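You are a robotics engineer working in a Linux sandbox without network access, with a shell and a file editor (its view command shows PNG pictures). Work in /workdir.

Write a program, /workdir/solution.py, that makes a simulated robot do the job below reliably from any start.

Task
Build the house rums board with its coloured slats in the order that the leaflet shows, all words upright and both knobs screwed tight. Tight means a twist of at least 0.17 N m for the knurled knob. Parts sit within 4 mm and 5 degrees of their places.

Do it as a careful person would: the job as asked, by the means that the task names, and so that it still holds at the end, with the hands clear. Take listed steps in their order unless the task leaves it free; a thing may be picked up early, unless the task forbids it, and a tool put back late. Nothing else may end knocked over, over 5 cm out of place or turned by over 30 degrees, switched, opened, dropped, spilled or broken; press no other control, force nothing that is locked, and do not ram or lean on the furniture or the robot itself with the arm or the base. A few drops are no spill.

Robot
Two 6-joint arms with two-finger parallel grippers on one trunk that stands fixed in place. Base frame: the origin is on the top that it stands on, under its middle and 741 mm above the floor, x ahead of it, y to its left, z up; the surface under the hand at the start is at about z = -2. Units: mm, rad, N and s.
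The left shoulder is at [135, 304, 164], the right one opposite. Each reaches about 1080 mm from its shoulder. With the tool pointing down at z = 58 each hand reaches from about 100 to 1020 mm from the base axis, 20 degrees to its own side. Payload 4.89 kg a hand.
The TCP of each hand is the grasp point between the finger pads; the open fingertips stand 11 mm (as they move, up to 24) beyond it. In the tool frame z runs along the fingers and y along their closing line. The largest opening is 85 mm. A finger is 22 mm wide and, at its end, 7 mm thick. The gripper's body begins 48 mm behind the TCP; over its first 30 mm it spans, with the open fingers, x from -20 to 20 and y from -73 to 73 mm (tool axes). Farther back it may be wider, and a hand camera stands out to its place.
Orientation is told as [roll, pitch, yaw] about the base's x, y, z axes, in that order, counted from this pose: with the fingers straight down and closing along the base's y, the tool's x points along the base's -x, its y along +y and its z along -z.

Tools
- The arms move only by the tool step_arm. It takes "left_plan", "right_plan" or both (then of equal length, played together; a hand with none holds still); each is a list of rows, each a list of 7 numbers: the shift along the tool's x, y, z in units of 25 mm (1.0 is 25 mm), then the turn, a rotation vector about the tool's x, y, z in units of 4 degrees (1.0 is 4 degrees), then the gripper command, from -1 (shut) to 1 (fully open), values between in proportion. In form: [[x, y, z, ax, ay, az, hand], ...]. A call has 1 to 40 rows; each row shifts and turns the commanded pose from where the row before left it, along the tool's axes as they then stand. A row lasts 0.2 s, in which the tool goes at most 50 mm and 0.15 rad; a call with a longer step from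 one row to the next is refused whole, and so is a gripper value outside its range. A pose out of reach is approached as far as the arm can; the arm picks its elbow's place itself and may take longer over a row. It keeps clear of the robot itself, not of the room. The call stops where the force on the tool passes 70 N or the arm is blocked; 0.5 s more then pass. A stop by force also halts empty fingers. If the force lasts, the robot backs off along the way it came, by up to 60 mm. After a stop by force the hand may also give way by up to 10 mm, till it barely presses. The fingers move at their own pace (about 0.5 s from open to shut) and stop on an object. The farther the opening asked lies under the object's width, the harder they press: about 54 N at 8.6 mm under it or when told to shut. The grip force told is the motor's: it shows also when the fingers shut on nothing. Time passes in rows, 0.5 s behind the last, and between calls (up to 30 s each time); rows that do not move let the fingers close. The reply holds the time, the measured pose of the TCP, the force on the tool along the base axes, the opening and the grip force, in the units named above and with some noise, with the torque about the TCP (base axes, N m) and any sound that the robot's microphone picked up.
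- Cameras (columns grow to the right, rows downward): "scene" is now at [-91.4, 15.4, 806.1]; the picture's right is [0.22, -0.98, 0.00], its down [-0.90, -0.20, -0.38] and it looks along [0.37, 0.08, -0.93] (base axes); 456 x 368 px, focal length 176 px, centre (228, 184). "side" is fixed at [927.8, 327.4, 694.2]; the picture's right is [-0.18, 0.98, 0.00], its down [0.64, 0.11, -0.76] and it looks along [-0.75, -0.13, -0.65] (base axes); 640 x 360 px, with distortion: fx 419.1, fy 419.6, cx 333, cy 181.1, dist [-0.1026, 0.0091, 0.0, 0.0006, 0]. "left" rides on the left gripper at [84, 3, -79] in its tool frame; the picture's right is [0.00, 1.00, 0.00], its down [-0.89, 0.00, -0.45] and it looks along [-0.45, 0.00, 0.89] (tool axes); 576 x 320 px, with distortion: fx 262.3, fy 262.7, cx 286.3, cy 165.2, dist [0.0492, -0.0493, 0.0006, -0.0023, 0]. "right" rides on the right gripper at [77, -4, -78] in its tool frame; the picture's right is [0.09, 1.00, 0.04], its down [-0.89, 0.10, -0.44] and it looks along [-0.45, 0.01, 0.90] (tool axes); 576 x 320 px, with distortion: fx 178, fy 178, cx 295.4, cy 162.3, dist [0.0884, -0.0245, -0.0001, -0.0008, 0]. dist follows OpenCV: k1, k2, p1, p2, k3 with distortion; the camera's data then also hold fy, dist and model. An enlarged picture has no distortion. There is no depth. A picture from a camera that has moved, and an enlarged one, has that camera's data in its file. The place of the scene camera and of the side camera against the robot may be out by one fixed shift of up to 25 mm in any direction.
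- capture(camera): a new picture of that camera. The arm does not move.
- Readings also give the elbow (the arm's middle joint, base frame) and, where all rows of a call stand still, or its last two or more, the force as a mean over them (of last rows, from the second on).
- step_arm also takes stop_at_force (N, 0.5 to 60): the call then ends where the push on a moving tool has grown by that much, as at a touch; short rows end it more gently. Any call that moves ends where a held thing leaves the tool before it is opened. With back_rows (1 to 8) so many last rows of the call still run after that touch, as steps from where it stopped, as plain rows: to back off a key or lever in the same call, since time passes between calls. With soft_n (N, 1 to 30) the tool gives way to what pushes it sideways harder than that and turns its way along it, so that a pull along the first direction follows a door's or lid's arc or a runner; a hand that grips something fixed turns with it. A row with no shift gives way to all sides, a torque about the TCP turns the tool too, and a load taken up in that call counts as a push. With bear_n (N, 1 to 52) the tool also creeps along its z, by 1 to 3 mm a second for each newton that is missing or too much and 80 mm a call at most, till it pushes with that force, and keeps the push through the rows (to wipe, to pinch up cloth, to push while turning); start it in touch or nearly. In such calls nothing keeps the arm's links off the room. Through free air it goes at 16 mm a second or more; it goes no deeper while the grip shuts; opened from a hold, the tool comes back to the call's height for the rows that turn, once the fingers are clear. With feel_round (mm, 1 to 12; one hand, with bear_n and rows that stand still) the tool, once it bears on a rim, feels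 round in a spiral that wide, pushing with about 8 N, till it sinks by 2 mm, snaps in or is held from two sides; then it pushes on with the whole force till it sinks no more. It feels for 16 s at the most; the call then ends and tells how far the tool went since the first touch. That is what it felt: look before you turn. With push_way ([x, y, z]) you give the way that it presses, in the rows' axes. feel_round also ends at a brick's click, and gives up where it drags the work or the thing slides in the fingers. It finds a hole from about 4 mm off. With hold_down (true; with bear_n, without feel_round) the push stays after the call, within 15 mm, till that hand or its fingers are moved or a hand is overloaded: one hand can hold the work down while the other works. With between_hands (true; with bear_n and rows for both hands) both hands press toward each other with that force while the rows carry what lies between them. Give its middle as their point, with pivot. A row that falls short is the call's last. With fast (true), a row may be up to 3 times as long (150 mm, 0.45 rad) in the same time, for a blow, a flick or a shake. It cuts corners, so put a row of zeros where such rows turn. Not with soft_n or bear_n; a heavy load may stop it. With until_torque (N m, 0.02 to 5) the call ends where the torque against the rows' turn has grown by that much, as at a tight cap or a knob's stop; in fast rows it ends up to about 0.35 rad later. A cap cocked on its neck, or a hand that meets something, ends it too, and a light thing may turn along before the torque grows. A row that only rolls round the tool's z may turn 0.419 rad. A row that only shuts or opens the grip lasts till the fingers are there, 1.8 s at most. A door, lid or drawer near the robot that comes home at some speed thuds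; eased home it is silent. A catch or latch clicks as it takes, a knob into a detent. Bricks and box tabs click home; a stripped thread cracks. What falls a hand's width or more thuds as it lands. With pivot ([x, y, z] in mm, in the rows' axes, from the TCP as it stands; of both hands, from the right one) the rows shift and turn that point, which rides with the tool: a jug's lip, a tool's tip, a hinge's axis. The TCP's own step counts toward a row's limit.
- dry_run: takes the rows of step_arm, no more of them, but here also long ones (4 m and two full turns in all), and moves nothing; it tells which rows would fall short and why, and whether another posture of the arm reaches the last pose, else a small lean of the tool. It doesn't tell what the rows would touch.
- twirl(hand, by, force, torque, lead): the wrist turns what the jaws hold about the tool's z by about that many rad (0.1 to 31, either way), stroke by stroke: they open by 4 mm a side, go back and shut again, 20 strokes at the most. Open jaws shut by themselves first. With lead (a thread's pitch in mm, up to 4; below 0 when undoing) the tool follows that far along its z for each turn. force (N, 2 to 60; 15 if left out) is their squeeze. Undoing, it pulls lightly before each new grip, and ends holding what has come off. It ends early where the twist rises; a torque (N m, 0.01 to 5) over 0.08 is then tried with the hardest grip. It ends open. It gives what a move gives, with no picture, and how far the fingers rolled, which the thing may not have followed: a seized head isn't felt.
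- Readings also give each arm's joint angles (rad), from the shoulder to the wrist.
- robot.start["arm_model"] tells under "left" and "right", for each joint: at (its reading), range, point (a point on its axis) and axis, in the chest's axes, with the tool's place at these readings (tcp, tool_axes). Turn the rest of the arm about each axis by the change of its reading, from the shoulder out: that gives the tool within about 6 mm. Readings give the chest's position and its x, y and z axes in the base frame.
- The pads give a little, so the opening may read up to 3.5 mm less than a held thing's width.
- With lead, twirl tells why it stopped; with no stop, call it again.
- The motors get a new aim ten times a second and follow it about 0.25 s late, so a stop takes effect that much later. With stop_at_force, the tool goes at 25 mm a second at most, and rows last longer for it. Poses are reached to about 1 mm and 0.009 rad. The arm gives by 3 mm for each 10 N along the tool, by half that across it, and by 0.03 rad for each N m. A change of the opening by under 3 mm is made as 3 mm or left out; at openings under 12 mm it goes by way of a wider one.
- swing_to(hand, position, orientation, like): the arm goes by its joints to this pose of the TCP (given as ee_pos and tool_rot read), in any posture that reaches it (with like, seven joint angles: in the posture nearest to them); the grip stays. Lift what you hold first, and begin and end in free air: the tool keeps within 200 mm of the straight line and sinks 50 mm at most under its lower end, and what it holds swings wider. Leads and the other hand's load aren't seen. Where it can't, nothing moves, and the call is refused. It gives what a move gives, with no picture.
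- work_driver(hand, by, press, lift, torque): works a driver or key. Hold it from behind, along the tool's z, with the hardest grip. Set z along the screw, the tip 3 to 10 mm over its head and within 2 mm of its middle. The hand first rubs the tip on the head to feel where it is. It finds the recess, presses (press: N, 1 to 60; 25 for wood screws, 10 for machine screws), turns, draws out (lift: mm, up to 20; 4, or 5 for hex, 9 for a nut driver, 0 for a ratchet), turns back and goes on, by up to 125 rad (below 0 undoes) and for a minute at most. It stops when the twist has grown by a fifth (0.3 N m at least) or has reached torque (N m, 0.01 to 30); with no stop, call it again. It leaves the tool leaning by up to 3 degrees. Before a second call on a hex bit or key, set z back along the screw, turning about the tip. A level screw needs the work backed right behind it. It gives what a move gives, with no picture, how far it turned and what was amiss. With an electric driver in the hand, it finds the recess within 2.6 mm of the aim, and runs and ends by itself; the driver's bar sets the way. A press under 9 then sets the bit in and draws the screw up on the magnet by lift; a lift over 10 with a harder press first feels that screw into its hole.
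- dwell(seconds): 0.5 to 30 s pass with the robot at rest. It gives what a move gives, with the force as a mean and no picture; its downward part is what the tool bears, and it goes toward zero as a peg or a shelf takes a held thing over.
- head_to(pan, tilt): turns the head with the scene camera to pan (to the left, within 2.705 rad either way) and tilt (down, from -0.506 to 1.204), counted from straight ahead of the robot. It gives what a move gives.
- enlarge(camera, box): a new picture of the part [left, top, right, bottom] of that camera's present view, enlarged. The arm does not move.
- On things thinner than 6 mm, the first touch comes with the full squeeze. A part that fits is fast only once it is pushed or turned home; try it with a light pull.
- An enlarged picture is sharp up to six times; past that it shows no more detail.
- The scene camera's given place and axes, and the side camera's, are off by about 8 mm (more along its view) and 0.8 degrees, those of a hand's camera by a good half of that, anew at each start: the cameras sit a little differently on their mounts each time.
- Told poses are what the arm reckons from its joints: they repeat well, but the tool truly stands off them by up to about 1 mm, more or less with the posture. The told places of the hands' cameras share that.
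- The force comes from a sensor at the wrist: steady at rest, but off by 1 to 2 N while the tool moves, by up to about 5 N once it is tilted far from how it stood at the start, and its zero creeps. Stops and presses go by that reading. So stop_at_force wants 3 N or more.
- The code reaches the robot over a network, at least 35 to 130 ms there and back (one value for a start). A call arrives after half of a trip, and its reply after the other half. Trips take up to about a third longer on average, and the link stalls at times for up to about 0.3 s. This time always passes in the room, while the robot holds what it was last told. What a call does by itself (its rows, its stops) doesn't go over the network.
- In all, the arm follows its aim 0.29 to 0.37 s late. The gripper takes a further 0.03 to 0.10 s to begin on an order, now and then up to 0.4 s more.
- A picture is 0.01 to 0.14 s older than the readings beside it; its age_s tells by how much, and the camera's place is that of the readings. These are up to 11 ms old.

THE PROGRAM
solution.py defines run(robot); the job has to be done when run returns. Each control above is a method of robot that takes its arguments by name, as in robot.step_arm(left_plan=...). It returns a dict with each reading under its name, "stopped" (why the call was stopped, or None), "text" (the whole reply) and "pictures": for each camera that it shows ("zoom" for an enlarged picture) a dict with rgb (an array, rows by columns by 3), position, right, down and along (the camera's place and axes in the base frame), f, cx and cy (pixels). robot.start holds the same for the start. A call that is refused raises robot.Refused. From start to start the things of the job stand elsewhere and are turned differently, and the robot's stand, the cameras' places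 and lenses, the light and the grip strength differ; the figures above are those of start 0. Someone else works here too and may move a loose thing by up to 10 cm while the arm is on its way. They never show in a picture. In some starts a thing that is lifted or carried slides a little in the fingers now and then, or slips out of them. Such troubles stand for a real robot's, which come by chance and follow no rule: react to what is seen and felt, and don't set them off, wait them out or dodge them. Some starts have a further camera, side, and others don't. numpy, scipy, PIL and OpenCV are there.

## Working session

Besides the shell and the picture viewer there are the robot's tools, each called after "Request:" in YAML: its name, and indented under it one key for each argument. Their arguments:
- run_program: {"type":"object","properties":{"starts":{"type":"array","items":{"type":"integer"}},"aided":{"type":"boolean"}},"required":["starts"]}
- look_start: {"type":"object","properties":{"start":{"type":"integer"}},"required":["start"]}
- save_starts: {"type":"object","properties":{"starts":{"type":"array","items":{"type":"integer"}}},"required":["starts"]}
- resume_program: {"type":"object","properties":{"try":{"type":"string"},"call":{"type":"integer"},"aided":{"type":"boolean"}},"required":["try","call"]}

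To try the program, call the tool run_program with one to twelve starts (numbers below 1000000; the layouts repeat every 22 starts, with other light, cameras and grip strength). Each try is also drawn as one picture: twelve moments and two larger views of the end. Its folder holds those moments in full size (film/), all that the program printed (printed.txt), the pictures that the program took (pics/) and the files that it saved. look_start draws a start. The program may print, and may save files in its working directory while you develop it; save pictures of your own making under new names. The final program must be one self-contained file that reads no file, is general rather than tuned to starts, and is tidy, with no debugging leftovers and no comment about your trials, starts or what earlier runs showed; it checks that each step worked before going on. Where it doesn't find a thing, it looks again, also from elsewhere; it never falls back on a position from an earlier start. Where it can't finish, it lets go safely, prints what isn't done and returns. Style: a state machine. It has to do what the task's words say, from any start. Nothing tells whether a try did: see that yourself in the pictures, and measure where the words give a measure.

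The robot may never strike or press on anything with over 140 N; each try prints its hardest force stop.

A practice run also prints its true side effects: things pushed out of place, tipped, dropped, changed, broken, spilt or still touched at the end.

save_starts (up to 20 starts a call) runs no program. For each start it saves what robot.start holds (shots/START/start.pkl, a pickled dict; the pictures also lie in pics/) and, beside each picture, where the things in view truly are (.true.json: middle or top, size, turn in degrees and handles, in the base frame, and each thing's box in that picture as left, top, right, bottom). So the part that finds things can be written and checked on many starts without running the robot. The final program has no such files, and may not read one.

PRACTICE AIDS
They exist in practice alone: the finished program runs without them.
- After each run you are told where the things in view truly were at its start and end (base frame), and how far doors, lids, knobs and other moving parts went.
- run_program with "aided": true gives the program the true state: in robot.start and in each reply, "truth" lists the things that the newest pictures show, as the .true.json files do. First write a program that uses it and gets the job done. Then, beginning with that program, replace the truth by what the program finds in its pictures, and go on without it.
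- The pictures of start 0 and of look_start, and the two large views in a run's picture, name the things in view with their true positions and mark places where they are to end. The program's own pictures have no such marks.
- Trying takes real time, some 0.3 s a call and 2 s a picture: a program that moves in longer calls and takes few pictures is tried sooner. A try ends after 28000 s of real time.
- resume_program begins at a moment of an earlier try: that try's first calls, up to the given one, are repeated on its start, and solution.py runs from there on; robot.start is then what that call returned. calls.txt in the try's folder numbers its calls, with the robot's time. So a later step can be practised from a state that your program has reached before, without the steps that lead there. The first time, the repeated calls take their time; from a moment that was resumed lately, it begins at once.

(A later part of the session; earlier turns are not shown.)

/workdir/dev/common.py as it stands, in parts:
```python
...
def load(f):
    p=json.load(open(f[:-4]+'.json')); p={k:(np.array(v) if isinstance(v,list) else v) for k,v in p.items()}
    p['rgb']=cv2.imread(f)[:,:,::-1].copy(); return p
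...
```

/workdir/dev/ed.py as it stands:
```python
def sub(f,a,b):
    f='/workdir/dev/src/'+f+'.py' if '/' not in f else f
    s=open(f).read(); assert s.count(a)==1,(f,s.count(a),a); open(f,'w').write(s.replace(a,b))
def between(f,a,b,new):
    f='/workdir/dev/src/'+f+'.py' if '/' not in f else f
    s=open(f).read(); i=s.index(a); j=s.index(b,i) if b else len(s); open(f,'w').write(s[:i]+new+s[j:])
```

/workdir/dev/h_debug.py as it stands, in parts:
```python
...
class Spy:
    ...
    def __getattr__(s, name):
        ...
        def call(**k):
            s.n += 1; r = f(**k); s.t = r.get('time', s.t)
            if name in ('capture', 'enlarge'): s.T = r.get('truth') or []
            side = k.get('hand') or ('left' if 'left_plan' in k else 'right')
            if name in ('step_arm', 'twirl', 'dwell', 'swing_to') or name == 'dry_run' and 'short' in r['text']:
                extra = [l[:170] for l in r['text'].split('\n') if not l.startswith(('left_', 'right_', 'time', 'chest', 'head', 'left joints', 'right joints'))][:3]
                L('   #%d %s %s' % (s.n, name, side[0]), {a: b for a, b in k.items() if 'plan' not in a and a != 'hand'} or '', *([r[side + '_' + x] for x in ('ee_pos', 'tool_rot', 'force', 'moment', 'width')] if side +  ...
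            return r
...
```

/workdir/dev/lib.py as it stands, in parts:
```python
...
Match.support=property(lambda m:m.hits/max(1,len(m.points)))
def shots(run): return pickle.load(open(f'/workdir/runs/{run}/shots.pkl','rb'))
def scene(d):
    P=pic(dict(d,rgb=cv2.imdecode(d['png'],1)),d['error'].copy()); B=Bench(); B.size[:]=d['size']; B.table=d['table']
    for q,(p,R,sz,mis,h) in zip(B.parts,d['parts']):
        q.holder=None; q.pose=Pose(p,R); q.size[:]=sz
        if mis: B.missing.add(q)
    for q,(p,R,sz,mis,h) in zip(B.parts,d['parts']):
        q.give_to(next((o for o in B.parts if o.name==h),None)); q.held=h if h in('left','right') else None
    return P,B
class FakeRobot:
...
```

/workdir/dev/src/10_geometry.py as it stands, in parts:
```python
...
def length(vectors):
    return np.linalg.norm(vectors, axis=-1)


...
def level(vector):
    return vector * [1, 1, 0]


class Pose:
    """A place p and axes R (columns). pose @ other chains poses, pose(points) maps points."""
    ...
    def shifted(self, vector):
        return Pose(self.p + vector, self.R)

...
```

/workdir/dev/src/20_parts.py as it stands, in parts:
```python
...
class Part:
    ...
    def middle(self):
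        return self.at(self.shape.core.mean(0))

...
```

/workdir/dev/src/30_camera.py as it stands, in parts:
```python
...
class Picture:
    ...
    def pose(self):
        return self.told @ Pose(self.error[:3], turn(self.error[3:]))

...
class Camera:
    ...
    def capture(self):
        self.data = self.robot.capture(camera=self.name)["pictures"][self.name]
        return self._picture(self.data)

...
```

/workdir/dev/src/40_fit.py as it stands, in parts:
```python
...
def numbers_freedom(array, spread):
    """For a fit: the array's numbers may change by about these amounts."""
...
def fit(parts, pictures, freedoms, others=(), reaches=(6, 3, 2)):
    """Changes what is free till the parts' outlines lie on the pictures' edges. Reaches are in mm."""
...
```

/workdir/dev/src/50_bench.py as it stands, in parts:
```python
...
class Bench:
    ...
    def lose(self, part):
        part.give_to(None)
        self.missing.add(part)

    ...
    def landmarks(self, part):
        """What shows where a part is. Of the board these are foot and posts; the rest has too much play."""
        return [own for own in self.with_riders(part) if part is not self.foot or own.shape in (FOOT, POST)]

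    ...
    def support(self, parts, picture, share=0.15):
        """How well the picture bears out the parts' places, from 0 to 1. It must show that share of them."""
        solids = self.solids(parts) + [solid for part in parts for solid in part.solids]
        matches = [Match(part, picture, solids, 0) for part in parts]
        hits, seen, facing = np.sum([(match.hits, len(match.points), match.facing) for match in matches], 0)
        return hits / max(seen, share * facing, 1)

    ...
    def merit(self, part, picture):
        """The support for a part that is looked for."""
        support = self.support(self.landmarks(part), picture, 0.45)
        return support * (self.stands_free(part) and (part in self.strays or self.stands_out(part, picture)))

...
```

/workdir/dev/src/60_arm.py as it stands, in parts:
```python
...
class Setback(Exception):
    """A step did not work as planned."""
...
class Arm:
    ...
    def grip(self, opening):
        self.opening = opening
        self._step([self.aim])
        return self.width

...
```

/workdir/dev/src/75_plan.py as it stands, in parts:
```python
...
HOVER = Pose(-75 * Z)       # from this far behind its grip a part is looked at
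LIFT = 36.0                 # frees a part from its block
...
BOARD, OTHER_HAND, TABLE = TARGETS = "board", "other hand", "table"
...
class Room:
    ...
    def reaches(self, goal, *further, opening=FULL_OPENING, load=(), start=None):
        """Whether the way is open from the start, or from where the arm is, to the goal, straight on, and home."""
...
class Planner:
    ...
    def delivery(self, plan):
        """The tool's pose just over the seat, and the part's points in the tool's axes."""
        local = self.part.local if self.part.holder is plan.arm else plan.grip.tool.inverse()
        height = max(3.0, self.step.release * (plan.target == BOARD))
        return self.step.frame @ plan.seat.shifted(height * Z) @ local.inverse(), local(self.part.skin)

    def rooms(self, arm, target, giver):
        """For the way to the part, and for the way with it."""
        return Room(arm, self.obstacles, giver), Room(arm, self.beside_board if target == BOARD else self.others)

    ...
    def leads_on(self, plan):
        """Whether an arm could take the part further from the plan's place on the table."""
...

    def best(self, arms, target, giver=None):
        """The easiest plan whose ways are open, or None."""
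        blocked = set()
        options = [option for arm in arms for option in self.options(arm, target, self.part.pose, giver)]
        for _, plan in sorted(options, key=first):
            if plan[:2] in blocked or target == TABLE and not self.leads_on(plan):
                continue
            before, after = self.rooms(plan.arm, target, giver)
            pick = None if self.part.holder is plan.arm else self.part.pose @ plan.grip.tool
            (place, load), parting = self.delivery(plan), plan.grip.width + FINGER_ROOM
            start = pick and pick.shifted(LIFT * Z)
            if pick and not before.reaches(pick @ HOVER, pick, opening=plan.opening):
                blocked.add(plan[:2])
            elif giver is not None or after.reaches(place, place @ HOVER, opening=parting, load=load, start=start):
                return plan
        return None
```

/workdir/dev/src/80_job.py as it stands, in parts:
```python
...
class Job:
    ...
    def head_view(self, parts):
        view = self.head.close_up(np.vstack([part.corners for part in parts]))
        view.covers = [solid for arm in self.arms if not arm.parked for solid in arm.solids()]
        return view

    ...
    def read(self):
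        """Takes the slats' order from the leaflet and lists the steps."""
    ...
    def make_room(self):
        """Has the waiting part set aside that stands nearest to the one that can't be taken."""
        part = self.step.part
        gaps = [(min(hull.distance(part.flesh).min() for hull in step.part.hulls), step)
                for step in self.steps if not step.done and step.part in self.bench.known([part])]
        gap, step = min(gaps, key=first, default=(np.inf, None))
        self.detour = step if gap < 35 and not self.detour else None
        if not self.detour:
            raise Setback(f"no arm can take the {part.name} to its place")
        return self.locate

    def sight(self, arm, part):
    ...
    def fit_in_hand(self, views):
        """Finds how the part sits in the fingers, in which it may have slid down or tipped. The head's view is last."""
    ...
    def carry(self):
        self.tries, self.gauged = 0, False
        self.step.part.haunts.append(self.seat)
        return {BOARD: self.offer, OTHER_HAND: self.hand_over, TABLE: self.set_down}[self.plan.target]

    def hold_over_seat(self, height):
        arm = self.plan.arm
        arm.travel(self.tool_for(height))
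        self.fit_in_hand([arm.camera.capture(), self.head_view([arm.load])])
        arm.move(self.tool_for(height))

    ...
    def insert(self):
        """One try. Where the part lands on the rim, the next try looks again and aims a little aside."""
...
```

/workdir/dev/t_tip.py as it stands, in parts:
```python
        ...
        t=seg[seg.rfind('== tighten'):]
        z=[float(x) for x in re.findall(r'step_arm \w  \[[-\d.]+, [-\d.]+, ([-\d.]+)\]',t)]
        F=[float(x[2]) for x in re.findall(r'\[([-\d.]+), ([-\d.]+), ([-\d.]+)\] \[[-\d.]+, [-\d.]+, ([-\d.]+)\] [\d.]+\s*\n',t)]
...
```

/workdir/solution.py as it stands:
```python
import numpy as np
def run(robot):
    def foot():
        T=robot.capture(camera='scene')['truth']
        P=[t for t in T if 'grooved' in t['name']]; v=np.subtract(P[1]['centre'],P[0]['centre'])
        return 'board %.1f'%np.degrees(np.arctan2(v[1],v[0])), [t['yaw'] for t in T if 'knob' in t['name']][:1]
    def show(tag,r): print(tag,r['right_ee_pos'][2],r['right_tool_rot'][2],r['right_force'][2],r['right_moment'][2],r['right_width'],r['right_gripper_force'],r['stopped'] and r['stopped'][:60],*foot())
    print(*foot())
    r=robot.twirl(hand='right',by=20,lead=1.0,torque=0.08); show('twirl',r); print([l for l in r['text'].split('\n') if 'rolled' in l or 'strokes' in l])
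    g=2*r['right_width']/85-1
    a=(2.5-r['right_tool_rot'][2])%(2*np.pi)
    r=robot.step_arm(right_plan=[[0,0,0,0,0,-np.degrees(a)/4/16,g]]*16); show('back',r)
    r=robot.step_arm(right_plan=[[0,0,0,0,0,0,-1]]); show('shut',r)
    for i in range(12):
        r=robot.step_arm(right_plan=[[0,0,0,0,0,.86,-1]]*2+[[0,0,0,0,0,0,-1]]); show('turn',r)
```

View /workdir/dev/m.png

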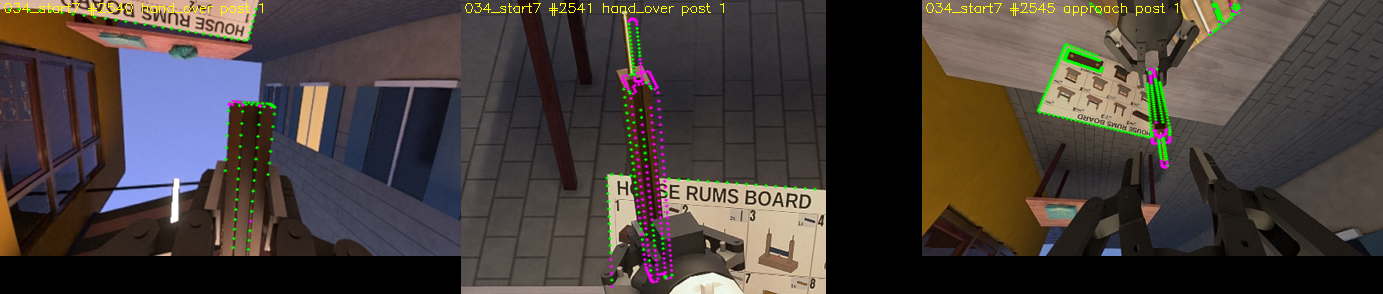

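```bash
cd /workdir/dev && cat src/30_camera.py | sed -n 1,161p | grep -n "def \|error" ; cat src/40_fit.py | sed -n 55,105p; cat > t_ho.py <<'E'
from lib import *
from types import SimpleNamespace as NS
import os
if not os.path.exists('ho.pkl'):
    out=[]
    for f in sorted(glob.glob('/workdir/runs/03[1-4]*/shots.pkl')):
        if '== hand_over' not in open(f.replace('shots.pkl','log.txt')).read(): continue
        S=pickle.load(open(f,'rb'))
        for a,b in zip(S,S[1:]):
            if a['state'].startswith('hand_over') and b['state'].startswith('hand_over') and b['cam']=='scene': out.append((f.split('/')[-2],a,b))
    pickle.dump(out,open('ho.pkl','wb'))
N=dict(post='grooved', slat=' slat', knob='knob', rail='rail')
for run,a,b in pickle.load(open('ho.pkl','rb')):
    res=[]
    for mode in (0,1):
        Pa,B=scene(a); Pb,_=scene(b); J=Job(FakeRobot(int(run.split('start')[1]))); J.bench=B
        part=[q for q in B.parts if q.held][0]; p,R,w=a['tools'][part.held=='left']
        J.plan=NS(arm=NS(pose=Pose(p,R))); J.detour=NS(part=part)
        if mode: fit([part],[Pb],[numbers_freedom(Pb.error,(5,5,5,0,0,0))],reaches=(10,7,4))
        J.fit_in_hand([Pa,Pb])
        t=min([t for t in b['truth'] if N[part.name] in t['name']],key=lambda t:length(part.middle-t['centre']))
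        e=part.pose.R.T@(part.middle-t['centre'])+(0,0,19.5*B.size[0]*(part.name=='post'))
        res.append('%.2f %.2f e %4.1f tilt %3.1f/%d'%(B.support([part],Pa),B.support([part],Pb),length(e),np.degrees(np.arccos(min(1,part.pose.R[2,2]))),t['tilt']))
    print(run[:3],run[9:],part.name,' | '.join(res),flush=True)
E
python3 t_ho.py
```

```text
3:def sample(image, pixels):
11:def shades(rgb, blur):
17:def camera_pose(data):
23:    """A picture with its lens and place. error is the camera's own six numbers of misplacement."""
25:    def __init__(self, data, error, covers=()):
29:        self.error = error
38:    def pose(self):
39:        return self.told @ Pose(self.error[:3], turn(self.error[3:]))
41:    def shift(self, vector):
43:        self.error[:3] += self.told.R.T @ vector
45:    def project(self, points):
57:    def pixels_per_mm(self, points):
60:    def shows(self, points, solids=(), margin=4):
68:    def slopes(self):
77:    def tints(self):
82:    def shades_at(self, points):
85:    def shade_of(self, points):
92:    def __init__(self, robot, name, arm=None):
94:        self.error = np.zeros(6)
98:    def _picture(self, data):
99:        return Picture(data, self.error, self.arm.hand_solids() + self.arm.partner.hand_solids() if self.arm else ())
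101:    def capture(self):
105:    def _frame(self, points, margin, most):
107:        view = Picture(self.data, self.error)
117:    def _enlarge(self, low, high):
121:    def close_up(self, points, margin=10.0):
128:    def finger_view(self):
134:    def mosaic(self, points):
143:        def laid_out(source, image):
    def hits(self):
        """How many of the points lie on an edge."""
        return (self.merits * np.exp(-(self.offsets / self.tolerance) ** 2 / 2)).max(1).sum()


def fit(parts, pictures, freedoms, others=(), reaches=(6, 3, 2)):
    """Changes what is free till the parts' outlines lie on the pictures' edges. Reaches are in mm."""
    spread = np.concatenate([spread for _, spread in freedoms]).astype(float)
    splits = np.cumsum([len(spread) for _, spread in freedoms])[:-1]
    basis = np.diag(spread)[:, spread > 0]

    def apply(values):
        for (change, _), own in zip(freedoms, np.split(basis @ values, splits)):
            change(own)

    def shifts(values):
        apply(values)
        return np.concatenate([match.shifts() for match in matches])

    units = np.eye(basis.shape[1])
    values = np.zeros(len(units))
    for reach in reaches:
        solids = [solid for part in {*parts, *others} for solid in part.solids]
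        matches = [Match(part, picture, solids, reach) for part in parts for picture in pictures]
        offsets, merits = (np.vstack([getattr(match, name) for match in matches]) for name in ("offsets", "merits"))
        widest = np.concatenate([np.full(len(match.points), match.reach / 2) for match in matches])
        noise = np.concatenate([match.noise for match in matches])
        # Points on one edge share their errors, so a match counts as a dozen measures at most.
        worth = np.concatenate([np.full(len(match.points), 12 / max(len(match.points), 100)) for match in matches])
        rates = np.column_stack([shifts(values + 0.01 * way) / 0.01 for way in units])
        step = np.zeros(len(units))
        for share in np.linspace(1, 0, 10):
            blur = widest ** share * (2 * noise) ** (1 - share)
            pulls = merits * np.exp(-((offsets - (rates @ step)[:, None]) / blur[:, None]) ** 2 / 2)
            pull = pulls.sum(1) + 1e-9
            weighted = rates.T * worth * pull / (pull + 0.2) / (blur / 2) ** 2
            step = np.linalg.solve(weighted @ rates + units, weighted @ ((pulls * offsets).sum(1) / pull) - values)
        values += step
        apply(values)


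def finger_depth(views):
    """By how much the camera sees its hand's fingers too far along the tool."""
    pads, tries = Part("pads", PADS, np.ones(1)), []
    for depth in range(-24, 25, 6):
        pads.pose = Pose(depth * Z)
        fit([pads], views, [pads.freedom((0, 0, 5, 0, 0, 0))], reaches=(3, 2, 1))
        tries.append((sum(Match(pads, view, [], 0).hits for view in views), pads.pose.p[2]))
    return max(tries)[1]


031 45 slat 0.81 0.32 e  1.3 tilt 0.4/0 | 0.81 0.49 e  1.3 tilt 0.3/0
031 45 slat 0.71 0.35 e  1.9 tilt 0.7/0 | 0.72 0.39 e  1.9 tilt 0.7/0
031 57 slat 0.83 0.28 e  0.9 tilt 0.2/0 | 0.84 0.50 e  1.6 tilt 0.5/0
031 57 slat 0.89 0.13 e  0.8 tilt 0.2/0 | 0.89 0.56 e  0.5 tilt 0.2/0
031 57 slat 0.85 0.23 e  1.3 tilt 0.4/0 | 0.86 0.63 e  1.7 tilt 1.2/0
032 52 slat 0.94 0.57 e  0.7 tilt 1.0/0 | 0.95 0.56 e  1.3 tilt 1.0/0
033 0 post 0.66 0.32 e  0.5 tilt 0.9/0 | 0.66 0.60 e  0.3 tilt 0.7/0
033 21 post 0.79 0.66 e  0.8 tilt 4.5/5 | 0.77 0.16 e  0.8 tilt 3.9/5
033 21 slat 0.75 0.61 e  1.2 tilt 0.4/1 | 0.75 0.55 e  1.1 tilt 0.4/1
033 4 post 0.88 0.31 e  1.3 tilt 0.7/0 | 0.88 0.52 e  1.4 tilt 0.9/0
033 5 post 0.84 0.24 e  0.6 tilt 0.9/1 | 0.82 0.52 e  0.6 tilt 1.1/1
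033 5 slat 0.85 0.42 e  1.4 tilt 0.5/1 | 0.86 0.46 e  1.6 tilt 0.5/1
033 6 slat 0.59 0.22 e  4.1 tilt 0.3/1 | 0.68 0.42 e  3.3 tilt 0.4/1
033 7 slat 0.59 0.52 e  1.9 tilt 0.4/1 | 0.59 0.68 e  0.5 tilt 0.4/1
034 1 slat 0.73 0.37 e  1.3 tilt 0.9/0 | 0.70 0.49 e  1.2 tilt 0.8/0
034 1 slat 0.78 0.18 e  2.1 tilt 0.5/1 | 0.81 0.33 e  2.0 tilt 0.3/1
034 10 slat 0.85 0.21 e  0.9 tilt 0.4/0 | 0.84 0.59 e  1.0 tilt 0.4/0
034 10 slat 0.82 0.20 e  0.5 tilt 0.3/0 | 0.81 0.55 e  0.6 tilt 0.4/0
034 15 slat 0.84 0.22 e  0.8 tilt 0.1/0 | 0.82 0.71 e  0.8 tilt 0.1/0
034 19 rail 0.64 0.23 e  1.6 tilt 0.4/0 | 0.70 0.76 e  0.6 tilt 0.0/0
034 2 rail 0.80 0.19 e  0.8 tilt 0.6/0 | 0.80 0.74 e  0.9 tilt 0.6/0
034 7 post 0.53 0.19 e  3.7 tilt 3.9/0 | 0.72 0.50 e  3.8 tilt 1.8/0
034 7 slat 0.54 0.23 e  1.4 tilt 0.5/0 | 0.57 0.40 e  2.1 tilt 0.4/0
034 8 slat 0.71 0.63 e  5.7 tilt 0.4/1 | 0.58 0.52 e  0.7 tilt 0.6/1
```

```bash
cd /workdir && cat > /tmp/e.py <<'E'
import sys; sys.path.insert(0,'/workdir/dev')
from ed import *
F='80_job'
sub(F,'''        self.fit_in_hand([arm.camera.capture(), self.head_view([arm.load])])
''','''        view = self.head_view([arm.load])
        view.error = view.error.copy()
        drift = np.repeat([arm.load.middle[2] / 80, 0], 3)      # the head's error grows with the height over the table
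        fit([arm.load], [view], [numbers_freedom(view.error, drift)], reaches=(10, 7, 4))
        self.fit_in_hand([arm.camera.capture(), view])
''')
sub(F,'''        if not self.detour:
            raise Setback(f"no arm can take the {part.name} to its place")
        return self.locate
''','''        if self.detour:
            return self.locate
        if part in self.bench.strays and not part.holder:       # something else may have been taken for it
            part.decoys.append(part.middle)
            self.bench.lose(part)
        raise Setback(f"no arm can take the {part.name} to its place")
''')
F='50_bench'
sub(F,'''        """The support for a part that is looked for."""
        support = self.support(self.landmarks(part), picture, 0.45)
''','''        """The support for a part that is looked for. A stray is less likely to lie far from its way."""
        distance = min((length(level(part.middle - haunt.p)) for haunt in part.haunts), default=0)
        support = self.support(self.landmarks(part), picture, 0.45) * np.interp(distance, (200, 600), (1, 0.8))
''')
F='75_plan'
between(F,'    def best(self','','''    def best(self, arms, target, giver=None):
        """The easiest plan whose ways are open, or None."""
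        blocked = set()
        options = sorted((option for arm in arms for option in self.options(arm, target, self.part.pose, giver)), key=first)
        plans = (plan for _, plan in options if plan[:2] not in blocked and (target != TABLE or self.leads_on(plan)))
        for plan in itertools.islice(plans, 150):
            before, after = self.rooms(plan.arm, target, giver)
            pick = None if self.part.holder is plan.arm else self.part.pose @ plan.grip.tool
            (place, load), parting = self.delivery(plan), plan.grip.width + FINGER_ROOM
            start = pick and pick.shifted(LIFT * Z)
            if pick and not before.reaches(pick @ HOVER, pick, opening=plan.opening):
                blocked.add(plan[:2])
            elif giver is not None or after.reaches(place, place @ HOVER, opening=parting, load=load, start=start):
                return plan
        return None


''')
E
tail -c 200 dev/src/75_plan.py | cat -A | tail -4; python3 /tmp/e.py
grep -v dry_run runs/034_start15/log.txt | sed -n '/DROP knob/,/== screw/p' | sed "s/step_arm //; s/, /,/g; s/  */ /g; s/\[ /[/g; s/ \]/]/g" | grep  "refine knob\|identify\|plan\|!!\|DROP\|find\|== set\|== grasp" | cut -c1-170 | head -50
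```

```text
            elif giver is not None or after.reaches(place, place @ HOVER, opening=parting, load=load, start=start):$
                return plan$
        return None$
$
DROP knob from [402. -40. 292.] [([542.0,-211.0,3.0],115.0,0),([376.0,-152.0,3.0],-162.0,0)]
 refine knob 0.88 moved [0.3 -0. 0.] [0. 0. 0.] ERR [-0.8 -0.6 -1.9] yaw -17.9 tilt est 0.0 true 0 knur
 find knob 1.00 moved [220.4 -22. -295.8] [0.8 4.6 45.] ERR [2.5 -1.2 -5.5] yaw 65.2 tilt est 4.2 true 0 knur
 identify knob 1.00 moved [-1.8 0.5 3.7] [-2.5 -3.4 7.1] ERR [0.1 -0.4 -1.9] yaw 72.2 tilt est 0.0 true 0 knur
 plan board cpu 0.3 right at [0. 0. 26.5] x [-1. 0. 0.] z [0. 0. -1.] seat [363.6 -60.8 206.6] polar [0.6 450.8 314.1 0. 0. -0.1]
 refine knob 0.90 moved [0.5 0.1 0.] [-0. -0. 0.] ERR [0.6 -0.2 -1.9] yaw 72.2 tilt est 0.0 true 0 knur
== grasp knob 1 call 435 t 715
 refine knob 0.87 moved [-0. 0. -0.] [-0. -0. 0.] ERR [0.6 -0.2 -1.9] yaw 72.2 tilt est 0.0 true 0 knur
DROP knob from [376. -152. 33.] [([363.0,-60.0,216.0],-45.0,0),([366.0,-151.0,6.0],-154.0,44)]
 find knob 1.00 moved [-4.4 -1. -37.7] [-5.1 -14.4 -0.5] ERR [1. -0.9 -12.1] yaw -25.7 tilt est 15.3 true 44 knur
 identify knob 1.00 moved [-1.6 -1.1 2.3] [-6.5 0.9 5.1] ERR [-0.4 -0.1 -9.9] yaw -20.7 tilt est 18.0 true 44 knur
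 plan board cpu 0.0 None
 plan other hand cpu 0.2 None
 plan table cpu 1.4 right at [6.1 -10.5 28.8] x [-0.4 0.8 0.5] z [-0.2 0.4 -0.9] seat [180. -140. -5.6] polar [0.9 415.8 71.7 0.5 -0.2 0.4]
 refine knob 0.49 moved [0.1 1.6 0.4] [0. -0. 0.1] ERR [-0.3 1.5 -9.6] yaw -20.6 tilt est 18.0 true 44 knur
== grasp knob 2 call 503 t 964
 refine knob 0.41 moved [-0.1 -0.1 0.] [0. -0. 0.] ERR [-0.5 1.4 -9.5] yaw -20.5 tilt est 18.0 true 44 knur
!! Setback('the knob is not where it should be')
 find knob 1.00 moved [2.8 -1.5 -1.3] [0.1 -7.9 0.1] ERR [-0.1 -0.1 -11.] yaw -18.6 tilt est 24.2 true 44 knur
 identify knob 1.00 moved [-2.5 -0.1 6.] [1.4 10.4 3.1] ERR [-0.5 -0.4 -5.3] yaw -17.9 tilt est 15.4 true 44 knur
 plan board cpu 0.2 None
 plan other hand cpu 0.2 None
 plan table cpu 2.5 right at [3.7 -6.5 28.5] x [-0.5 0.8 0.3] z [-0.1 0.2 -1.] seat [200. 40. -5.6] polar [0.9 517.1 95.6 0.2 0.1 -0.4]
 refine knob 0.50 moved [0.5 -0.3 -0.2] [0. -0. 0.1] ERR [0. -0.8 -5.5] yaw -17.8 tilt est 15.4 true 44 knur
== grasp knob 2 call 525 t 1024
 refine knob 0.44 moved [0.1 -0.3 -0.1] [-0. 0. -0.] ERR [0.1 -1.1 -5.6] yaw -17.8 tilt est 15.4 true 44 knur
!! Setback('the knob is not where it should be')
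 find knob 1.00 moved [3. 0.4 -5.3] [-1.5 -10.4 -3.2] ERR [-0.1 -0.1 -11.2] yaw -18.6 tilt est 24.2 true 44 knur
 identify knob 1.00 moved [-2.6 0.7 5.9] [4.7 11.1 -9.] ERR [-0.3 -0.7 -5.5] yaw -29.7 tilt est 12.3 true 44 knur
 plan board cpu 0.2 None
 plan other hand cpu 0.3 None
 plan table cpu 3.3 right at [6.5 -3.7 28.5] x [-0.8 0.5 0.3] z [-0.2 0.1 -1.] seat [200. 40. -5.6] polar [0.9 503.8 95.6 0.2 0.2 -0.6]
 refine knob 0.51 moved [-0. -0.1 -0.] [-0. 0. -0.] ERR [-0.3 -0.8 -5.5] yaw -29.7 tilt est 12.3 true 44 knur
== grasp knob 2 call 547 t 1085
 refine knob 0.54 moved [0.5 -0.6 -0.2] [-0. 0. -0.2] ERR [0.1 -1.4 -5.7] yaw -29.9 tilt est 12.3 true 44 knur
== set_down knob 2 call 551 t 1092
 identify knob 1.00 moved [7. 2.7 -0.3] [0. -0. -42.1] ERR [0. -0.1 -2.2] yaw -70.1 tilt est 0.0 true 0 knur
 plan board cpu 0.4 left at [0. 0. 26.5] x [0. 1. 0.] z [0. 0. -1.] seat [388.6 108.2 206.2] polar [-0.5 432.7 313.7 0. 0. -0.1]
 refine knob 0.89 moved [0.3 -0.7 0.] [-0. -0. -0.] ERR [0.4 -0.9 -2.2] yaw -70.1 tilt est 0.0 true 0 knur
== grasp knob 2 call 570 t 1139
 refine knob 0.24 moved [0. -0. -0.] [-0. -0. -0.] ERR [45. -68.2 -2.2] yaw -78.1 tilt est 0.0 true 0 knur
!! Setback('the knob is not where it should be')
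 find knob 1.00 moved [-43.8 69.9 -2.4] [5. -8.7 -2.6] ERR [-0.6 0.7 -4.7] yaw -81.1 tilt est 10.0 true 0 knur
 identify knob 1.00 moved [-0.8 -1.2 2.6] [-5. 8.7 2.4] ERR [-0.1 0.4 -2.2] yaw -78.2 tilt est 0.0 true 0 knur
 plan board cpu 0.4 right at [0. 0. 26.5] x [0. -1. 0.] z [0. 0. -1.] seat [388.7 108.3 206.2] polar [0.8 607.5 313.7 0. 0. 0.3]
 refine knob 0.90 moved [0.5 0.1 -0.] [-0. -0. -0.] ERR [0.4 0.5 -2.2] yaw -78.2 tilt est 0.0 true 0 knur
== grasp knob 2 call 590 t 1182
 refine knob 0.82 moved [-0.1 0.1 0.] [0. 0. 0.1] ERR [0.3 0.6 -2.2] yaw -78.2 tilt est 0.0 true 0 knur
```

```bash
cd /workdir && sed -i "s/for x in ('ee_pos', 'tool_rot', 'force', 'moment', 'width')\] if/for x in ('ee_pos', 'tool_rot', 'force', 'moment', 'width')] if/" dev/h_debug.py && cat dev/build.sh && bash dev/build.sh dev/h_debug.py && python3 -c "import ast;ast.parse(open('solution.py').read())"
```

```text
#!/bin/bash
cd /workdir; cat dev/src/*.py "$@" > solution.py; python3 -m pyflakes solution.py 2>/dev/null; python3 -m py_compile solution.py
```

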